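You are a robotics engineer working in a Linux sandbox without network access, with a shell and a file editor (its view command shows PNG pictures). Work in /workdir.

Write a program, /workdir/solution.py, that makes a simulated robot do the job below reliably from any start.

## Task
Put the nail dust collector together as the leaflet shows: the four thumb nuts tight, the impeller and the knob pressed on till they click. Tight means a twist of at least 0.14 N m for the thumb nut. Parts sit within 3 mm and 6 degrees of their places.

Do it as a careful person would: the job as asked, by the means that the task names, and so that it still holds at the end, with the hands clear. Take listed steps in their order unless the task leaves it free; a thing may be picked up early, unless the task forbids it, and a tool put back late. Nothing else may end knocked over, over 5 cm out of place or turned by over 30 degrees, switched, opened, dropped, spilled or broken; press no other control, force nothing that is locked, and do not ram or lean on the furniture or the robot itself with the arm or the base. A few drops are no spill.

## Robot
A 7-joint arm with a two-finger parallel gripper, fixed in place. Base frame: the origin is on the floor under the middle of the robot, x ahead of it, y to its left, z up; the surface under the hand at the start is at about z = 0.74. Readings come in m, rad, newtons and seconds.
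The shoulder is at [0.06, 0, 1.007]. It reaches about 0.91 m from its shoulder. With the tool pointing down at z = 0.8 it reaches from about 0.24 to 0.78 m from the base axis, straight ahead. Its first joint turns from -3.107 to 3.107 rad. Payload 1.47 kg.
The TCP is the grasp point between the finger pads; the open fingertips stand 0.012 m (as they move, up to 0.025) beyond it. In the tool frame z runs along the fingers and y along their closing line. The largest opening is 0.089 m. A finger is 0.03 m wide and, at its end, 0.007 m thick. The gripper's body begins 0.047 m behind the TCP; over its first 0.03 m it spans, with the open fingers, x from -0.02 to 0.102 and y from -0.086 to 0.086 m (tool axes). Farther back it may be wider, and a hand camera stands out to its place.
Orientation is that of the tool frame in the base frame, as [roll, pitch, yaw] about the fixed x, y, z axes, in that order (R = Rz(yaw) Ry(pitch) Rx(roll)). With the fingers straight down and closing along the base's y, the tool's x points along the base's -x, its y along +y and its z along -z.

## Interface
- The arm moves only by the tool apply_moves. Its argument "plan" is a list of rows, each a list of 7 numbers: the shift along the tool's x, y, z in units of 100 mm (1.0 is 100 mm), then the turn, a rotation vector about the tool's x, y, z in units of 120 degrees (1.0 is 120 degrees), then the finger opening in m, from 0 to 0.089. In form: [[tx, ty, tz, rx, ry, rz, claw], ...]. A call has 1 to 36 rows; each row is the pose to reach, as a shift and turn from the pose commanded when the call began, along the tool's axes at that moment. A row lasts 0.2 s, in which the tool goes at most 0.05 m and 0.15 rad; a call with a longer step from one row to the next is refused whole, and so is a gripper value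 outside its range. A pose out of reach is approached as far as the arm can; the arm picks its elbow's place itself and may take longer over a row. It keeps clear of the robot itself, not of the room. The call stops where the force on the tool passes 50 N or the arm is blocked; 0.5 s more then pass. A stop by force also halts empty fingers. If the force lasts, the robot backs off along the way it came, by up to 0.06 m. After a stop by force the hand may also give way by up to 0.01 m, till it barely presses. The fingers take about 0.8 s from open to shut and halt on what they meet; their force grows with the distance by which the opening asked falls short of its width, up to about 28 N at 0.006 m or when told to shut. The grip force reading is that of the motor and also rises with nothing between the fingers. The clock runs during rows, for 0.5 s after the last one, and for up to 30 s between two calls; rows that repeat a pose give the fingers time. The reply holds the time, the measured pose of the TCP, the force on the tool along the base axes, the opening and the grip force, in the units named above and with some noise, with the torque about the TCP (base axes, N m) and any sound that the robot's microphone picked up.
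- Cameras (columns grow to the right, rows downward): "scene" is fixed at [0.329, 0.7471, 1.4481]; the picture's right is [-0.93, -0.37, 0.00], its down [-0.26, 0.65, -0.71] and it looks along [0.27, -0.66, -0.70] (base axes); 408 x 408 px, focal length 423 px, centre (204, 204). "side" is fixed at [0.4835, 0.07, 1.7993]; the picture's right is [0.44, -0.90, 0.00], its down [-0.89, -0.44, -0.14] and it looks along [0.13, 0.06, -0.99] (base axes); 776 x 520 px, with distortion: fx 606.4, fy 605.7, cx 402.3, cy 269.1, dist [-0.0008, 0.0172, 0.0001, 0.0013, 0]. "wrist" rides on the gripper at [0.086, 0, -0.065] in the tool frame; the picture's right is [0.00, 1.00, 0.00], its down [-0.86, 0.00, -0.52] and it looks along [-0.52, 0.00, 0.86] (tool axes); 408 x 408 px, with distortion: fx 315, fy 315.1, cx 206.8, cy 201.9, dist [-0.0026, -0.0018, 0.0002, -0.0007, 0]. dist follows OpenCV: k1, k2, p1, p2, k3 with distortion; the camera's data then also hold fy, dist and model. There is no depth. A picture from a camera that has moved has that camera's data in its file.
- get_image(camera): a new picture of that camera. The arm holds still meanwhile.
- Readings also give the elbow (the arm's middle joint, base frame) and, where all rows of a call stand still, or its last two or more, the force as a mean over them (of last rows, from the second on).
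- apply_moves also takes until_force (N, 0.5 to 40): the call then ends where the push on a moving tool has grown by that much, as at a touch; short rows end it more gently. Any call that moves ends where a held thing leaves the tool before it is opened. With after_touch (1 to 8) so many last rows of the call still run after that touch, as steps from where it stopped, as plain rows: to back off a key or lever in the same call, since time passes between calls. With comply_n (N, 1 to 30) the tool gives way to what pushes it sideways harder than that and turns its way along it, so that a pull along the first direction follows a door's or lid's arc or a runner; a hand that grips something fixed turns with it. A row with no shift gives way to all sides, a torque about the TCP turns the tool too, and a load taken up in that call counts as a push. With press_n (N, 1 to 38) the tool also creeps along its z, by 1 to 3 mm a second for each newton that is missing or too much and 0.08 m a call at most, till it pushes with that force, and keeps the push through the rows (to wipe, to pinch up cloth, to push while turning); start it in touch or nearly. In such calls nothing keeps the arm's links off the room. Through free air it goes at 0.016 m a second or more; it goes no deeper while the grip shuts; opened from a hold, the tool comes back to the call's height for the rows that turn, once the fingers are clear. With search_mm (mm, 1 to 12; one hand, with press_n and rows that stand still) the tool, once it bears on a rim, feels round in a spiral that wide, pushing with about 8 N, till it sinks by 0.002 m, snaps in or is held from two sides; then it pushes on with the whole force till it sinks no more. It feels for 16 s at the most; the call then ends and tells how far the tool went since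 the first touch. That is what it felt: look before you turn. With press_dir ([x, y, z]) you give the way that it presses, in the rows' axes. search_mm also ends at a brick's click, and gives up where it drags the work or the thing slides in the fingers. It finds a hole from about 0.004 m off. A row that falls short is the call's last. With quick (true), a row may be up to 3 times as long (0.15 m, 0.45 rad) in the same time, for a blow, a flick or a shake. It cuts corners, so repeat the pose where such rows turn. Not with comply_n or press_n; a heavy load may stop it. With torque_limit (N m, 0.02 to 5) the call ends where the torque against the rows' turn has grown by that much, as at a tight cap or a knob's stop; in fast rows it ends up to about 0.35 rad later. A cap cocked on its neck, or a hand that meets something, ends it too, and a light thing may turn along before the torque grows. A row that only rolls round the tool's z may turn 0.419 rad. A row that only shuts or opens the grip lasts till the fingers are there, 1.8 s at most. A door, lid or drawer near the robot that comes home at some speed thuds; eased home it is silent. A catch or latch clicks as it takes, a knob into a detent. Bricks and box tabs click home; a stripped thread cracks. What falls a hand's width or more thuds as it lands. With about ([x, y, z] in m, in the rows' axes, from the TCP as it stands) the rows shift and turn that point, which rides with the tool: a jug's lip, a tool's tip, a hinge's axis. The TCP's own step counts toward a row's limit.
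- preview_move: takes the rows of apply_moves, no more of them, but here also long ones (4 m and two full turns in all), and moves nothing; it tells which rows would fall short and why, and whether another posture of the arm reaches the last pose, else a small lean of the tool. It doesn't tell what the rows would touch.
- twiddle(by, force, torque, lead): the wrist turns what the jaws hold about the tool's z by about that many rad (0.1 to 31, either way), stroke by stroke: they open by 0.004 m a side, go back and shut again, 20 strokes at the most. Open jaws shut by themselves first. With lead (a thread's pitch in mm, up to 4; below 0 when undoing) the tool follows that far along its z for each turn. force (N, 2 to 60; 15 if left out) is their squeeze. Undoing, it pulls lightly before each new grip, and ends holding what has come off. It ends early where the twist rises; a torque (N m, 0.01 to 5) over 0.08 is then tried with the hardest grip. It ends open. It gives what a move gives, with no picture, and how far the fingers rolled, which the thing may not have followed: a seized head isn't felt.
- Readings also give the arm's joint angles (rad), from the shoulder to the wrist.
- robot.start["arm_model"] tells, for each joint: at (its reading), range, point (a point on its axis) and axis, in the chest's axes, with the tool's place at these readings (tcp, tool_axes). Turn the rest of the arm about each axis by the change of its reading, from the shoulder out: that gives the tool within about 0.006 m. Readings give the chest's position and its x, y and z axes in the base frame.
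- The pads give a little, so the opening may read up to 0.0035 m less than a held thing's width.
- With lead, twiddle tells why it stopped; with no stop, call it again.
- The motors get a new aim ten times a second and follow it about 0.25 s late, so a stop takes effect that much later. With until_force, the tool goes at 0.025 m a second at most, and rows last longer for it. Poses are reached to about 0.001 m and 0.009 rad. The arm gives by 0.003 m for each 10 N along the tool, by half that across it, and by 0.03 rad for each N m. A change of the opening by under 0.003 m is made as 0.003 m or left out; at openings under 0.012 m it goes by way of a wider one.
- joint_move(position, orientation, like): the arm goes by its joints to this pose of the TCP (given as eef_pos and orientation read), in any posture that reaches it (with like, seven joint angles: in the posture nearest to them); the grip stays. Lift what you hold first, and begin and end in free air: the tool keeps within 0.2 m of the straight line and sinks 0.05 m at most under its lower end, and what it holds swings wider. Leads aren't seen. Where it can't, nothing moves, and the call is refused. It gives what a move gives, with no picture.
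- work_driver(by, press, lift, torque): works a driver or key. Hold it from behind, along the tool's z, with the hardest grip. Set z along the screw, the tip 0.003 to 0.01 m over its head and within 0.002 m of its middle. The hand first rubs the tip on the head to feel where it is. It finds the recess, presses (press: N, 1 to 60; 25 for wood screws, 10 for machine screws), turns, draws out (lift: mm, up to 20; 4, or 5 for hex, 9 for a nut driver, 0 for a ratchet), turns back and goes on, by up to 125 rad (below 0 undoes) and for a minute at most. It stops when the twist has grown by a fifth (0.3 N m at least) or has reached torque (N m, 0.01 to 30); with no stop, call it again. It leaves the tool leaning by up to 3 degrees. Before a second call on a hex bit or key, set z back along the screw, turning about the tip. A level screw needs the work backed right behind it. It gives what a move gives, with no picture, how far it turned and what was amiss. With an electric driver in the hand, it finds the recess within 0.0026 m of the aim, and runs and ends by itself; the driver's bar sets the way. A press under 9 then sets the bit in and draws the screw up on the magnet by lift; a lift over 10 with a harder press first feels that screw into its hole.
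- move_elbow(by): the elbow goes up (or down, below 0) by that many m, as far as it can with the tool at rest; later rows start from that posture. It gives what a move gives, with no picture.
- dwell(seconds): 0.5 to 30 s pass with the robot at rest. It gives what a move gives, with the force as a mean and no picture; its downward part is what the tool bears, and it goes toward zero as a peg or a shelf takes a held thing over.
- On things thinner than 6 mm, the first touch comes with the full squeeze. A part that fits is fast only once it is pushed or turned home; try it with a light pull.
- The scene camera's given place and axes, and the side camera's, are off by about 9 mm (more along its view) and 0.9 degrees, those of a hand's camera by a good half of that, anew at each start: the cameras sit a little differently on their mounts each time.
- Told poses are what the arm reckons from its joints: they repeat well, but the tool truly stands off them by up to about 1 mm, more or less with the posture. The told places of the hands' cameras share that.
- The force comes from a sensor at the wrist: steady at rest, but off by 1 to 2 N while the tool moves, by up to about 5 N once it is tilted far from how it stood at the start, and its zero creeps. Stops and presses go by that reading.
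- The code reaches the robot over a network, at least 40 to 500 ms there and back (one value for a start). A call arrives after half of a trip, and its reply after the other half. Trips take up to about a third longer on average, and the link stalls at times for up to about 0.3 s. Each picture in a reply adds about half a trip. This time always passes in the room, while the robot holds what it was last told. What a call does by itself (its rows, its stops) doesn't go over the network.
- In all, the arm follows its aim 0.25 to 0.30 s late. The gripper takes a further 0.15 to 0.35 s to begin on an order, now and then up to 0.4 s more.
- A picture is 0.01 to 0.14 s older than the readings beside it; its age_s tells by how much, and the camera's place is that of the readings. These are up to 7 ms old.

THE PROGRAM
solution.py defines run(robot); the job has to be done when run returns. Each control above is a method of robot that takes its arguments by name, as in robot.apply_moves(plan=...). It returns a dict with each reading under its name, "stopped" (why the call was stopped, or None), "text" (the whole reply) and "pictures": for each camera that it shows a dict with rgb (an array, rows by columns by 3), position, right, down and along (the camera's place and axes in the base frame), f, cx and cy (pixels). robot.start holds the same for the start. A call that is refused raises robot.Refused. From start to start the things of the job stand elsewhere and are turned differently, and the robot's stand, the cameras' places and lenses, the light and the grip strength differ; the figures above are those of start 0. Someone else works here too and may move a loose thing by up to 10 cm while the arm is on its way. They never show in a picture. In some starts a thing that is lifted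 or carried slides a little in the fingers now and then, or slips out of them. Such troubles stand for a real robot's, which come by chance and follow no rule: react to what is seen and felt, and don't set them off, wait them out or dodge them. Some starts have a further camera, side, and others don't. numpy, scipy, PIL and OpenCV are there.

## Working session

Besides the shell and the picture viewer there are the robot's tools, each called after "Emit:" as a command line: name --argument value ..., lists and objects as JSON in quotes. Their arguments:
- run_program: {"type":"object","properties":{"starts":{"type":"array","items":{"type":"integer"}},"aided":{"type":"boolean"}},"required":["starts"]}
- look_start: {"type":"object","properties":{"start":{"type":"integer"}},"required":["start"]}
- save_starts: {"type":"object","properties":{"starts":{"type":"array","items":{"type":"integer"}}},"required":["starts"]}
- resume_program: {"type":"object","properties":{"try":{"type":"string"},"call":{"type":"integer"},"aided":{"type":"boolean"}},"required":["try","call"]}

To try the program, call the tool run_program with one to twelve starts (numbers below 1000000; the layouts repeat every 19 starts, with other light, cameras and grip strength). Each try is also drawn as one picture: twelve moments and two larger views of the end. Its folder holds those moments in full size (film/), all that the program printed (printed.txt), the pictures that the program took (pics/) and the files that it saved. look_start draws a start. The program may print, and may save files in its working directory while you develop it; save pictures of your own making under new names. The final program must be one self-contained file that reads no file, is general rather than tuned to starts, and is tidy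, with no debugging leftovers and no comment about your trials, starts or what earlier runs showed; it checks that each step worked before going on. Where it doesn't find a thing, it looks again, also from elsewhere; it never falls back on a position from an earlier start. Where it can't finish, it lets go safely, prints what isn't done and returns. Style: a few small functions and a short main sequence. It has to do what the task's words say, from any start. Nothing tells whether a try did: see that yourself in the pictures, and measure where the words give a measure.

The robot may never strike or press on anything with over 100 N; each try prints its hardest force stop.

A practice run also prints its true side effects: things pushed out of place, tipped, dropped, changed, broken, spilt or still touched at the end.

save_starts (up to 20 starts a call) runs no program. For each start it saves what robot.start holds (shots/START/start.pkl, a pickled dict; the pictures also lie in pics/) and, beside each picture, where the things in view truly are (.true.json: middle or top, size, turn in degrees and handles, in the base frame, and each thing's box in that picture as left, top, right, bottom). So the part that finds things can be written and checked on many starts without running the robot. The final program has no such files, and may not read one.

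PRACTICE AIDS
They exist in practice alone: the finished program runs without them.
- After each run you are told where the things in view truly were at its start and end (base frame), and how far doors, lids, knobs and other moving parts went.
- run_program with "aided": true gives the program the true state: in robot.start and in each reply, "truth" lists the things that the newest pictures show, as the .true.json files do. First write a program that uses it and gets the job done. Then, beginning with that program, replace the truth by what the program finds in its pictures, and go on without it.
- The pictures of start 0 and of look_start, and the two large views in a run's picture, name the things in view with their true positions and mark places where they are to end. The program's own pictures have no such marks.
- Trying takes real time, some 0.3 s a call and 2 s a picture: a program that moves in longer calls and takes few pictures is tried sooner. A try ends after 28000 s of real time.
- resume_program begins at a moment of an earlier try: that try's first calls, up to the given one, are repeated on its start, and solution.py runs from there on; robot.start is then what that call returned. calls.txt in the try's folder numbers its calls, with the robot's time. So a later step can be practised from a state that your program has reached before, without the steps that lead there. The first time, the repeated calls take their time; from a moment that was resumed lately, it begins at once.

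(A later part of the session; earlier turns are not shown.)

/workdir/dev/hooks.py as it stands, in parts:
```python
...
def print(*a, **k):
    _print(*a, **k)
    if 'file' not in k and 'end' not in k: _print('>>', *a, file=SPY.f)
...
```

View /workdir/v/a.png

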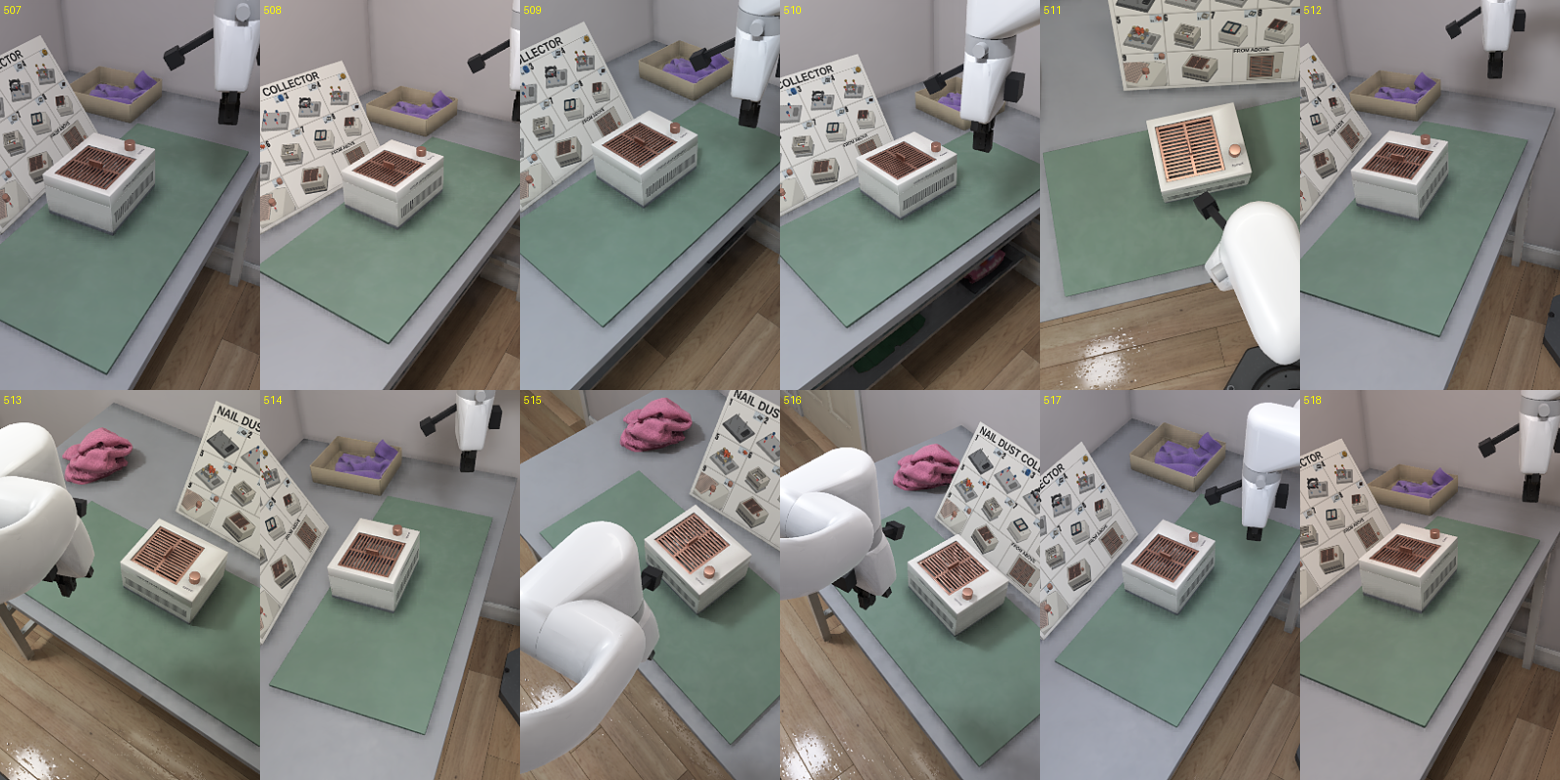

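```bash
cd /workdir; python - <<'EOF'
import glob,json,cv2,numpy as np
def load(s):
    run=f'runs/032_start{s}'; calls=[l.split() for l in open(run+'/calls.txt')]
    pics=[int(c[0]) for c in calls if c[-1]=='get_image']
    files=sorted(glob.glob(run+'/pics/*_wrist.png'),key=lambda f:int(f.split('/')[-1].split('_')[0]))[1:]
    return calls,pics,dict(zip(pics,files))
calls,pics,F=load(513)
print('513 gaps',[(a,b-a) for a,b in zip(pics,pics[1:]) if a>270])
a,b=[(a,b) for a,b in zip(pics,pics[1:]) if a>290 and b-a>=8][0]
print([(c[0],round(float(c[1])-float(calls[int(c[0])-2][1]),1)) for c in calls[a:b]])
ims=[]
for s in (507,508,512,514,515):
    calls,pics,F=load(s); z={c:json.load(open(F[c][:-3]+'json'))['position'][2] for c in pics}
    for i in range(8,len(pics)-3):
        if z[pics[i]]>1.15 and z[pics[i-1]]<1.15 and z[pics[i+1]]>1.15:
            print(s,'overview after picture',pics[i-1],'gap',pics[i]-pics[i-1])
            if pics[i]-pics[i-1]<=9:
                im=np.ascontiguousarray(cv2.imread(F[pics[i-1]])[::-1,::-1]); cv2.putText(im,f'{s}:{pics[i-1]}',(4,400),0,.7,(0,255,255),2)
                j=min(pics[i:i+3],key=lambda c:np.hypot(*(np.array(json.load(open(F[c][:-3]+'json'))['position'][:2])-json.load(open(F[pics[i-1]][:-3]+'json'))['position'][:2])))
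                im2=np.ascontiguousarray(cv2.imread(F[j])[::-1,::-1]); cv2.putText(im2,f'{s}:{j}',(4,400),0,.7,(0,255,255),2)
                ims.append(cv2.resize(np.vstack([im,im2]),(280,560),interpolation=cv2.INTER_AREA))
import os
if os.path.exists('v/a.png'): os.remove('v/a.png')
cv2.imwrite('v/a.png',np.hstack(ims[:7]))
EOF
```

```text
513 gaps [(297, 2), (299, 6), (305, 2), (307, 4), (311, 9), (320, 6), (326, 2), (328, 4), (332, 2), (334, 6), (340, 2), (342, 4), (346, 2), (348, 6), (354, 2), (356, 4), (360, 2), (362, 6), (368, 2), (370, 4)]
[('312', 2.1), ('313', 1.7), ('314', 2.7), ('315', 3.0), ('316', 2.6), ('317', 2.7), ('318', 3.5), ('319', 2.9), ('320', 0.1)]
507 overview after picture 87 gap 8
507 overview after picture 103 gap 2
508 overview after picture 296 gap 4
512 overview after picture 53 gap 8
512 overview after picture 149 gap 7
512 overview after picture 367 gap 9
512 overview after picture 384 gap 2
514 overview after picture 17 gap 9
514 overview after picture 270 gap 7
514 overview after picture 285 gap 2
515 overview after picture 18 gap 8
515 overview after picture 34 gap 2
```

View /workdir/v/a.png

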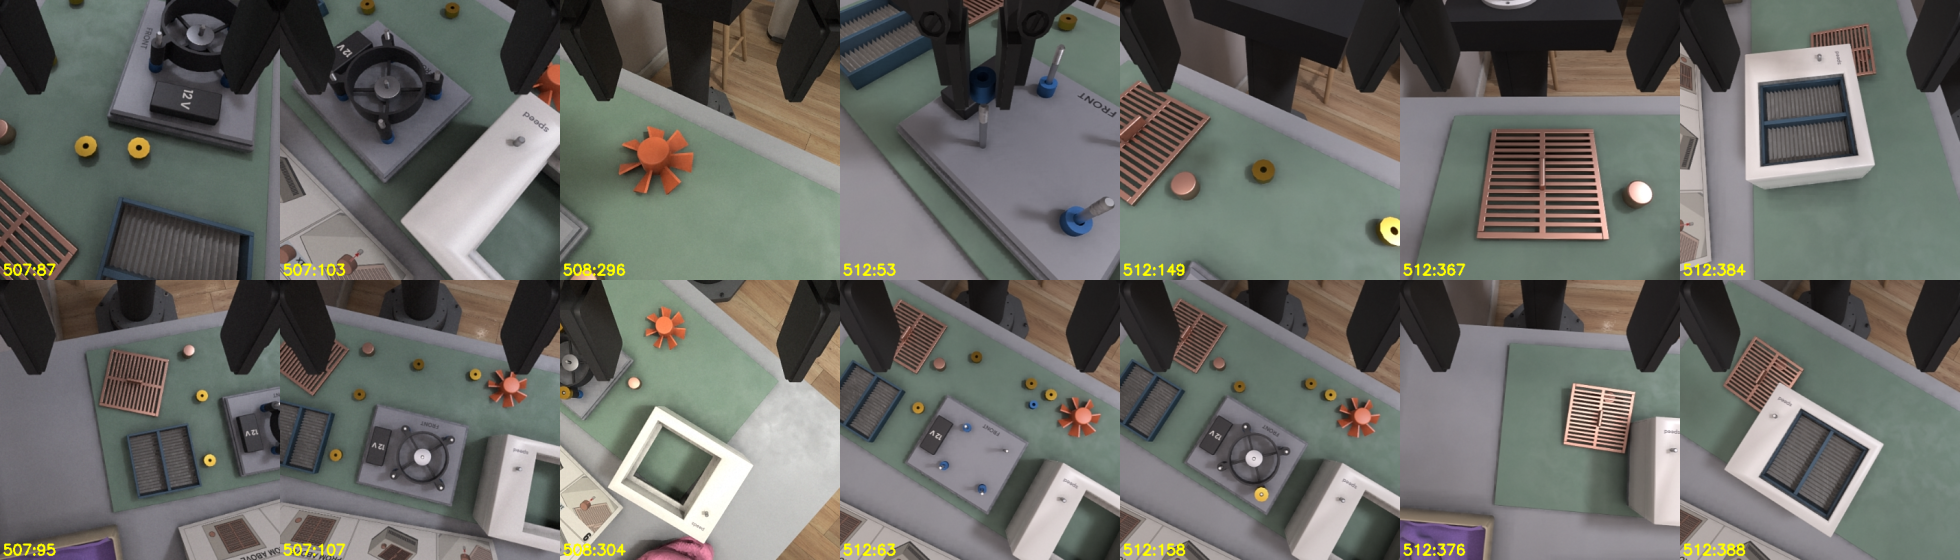

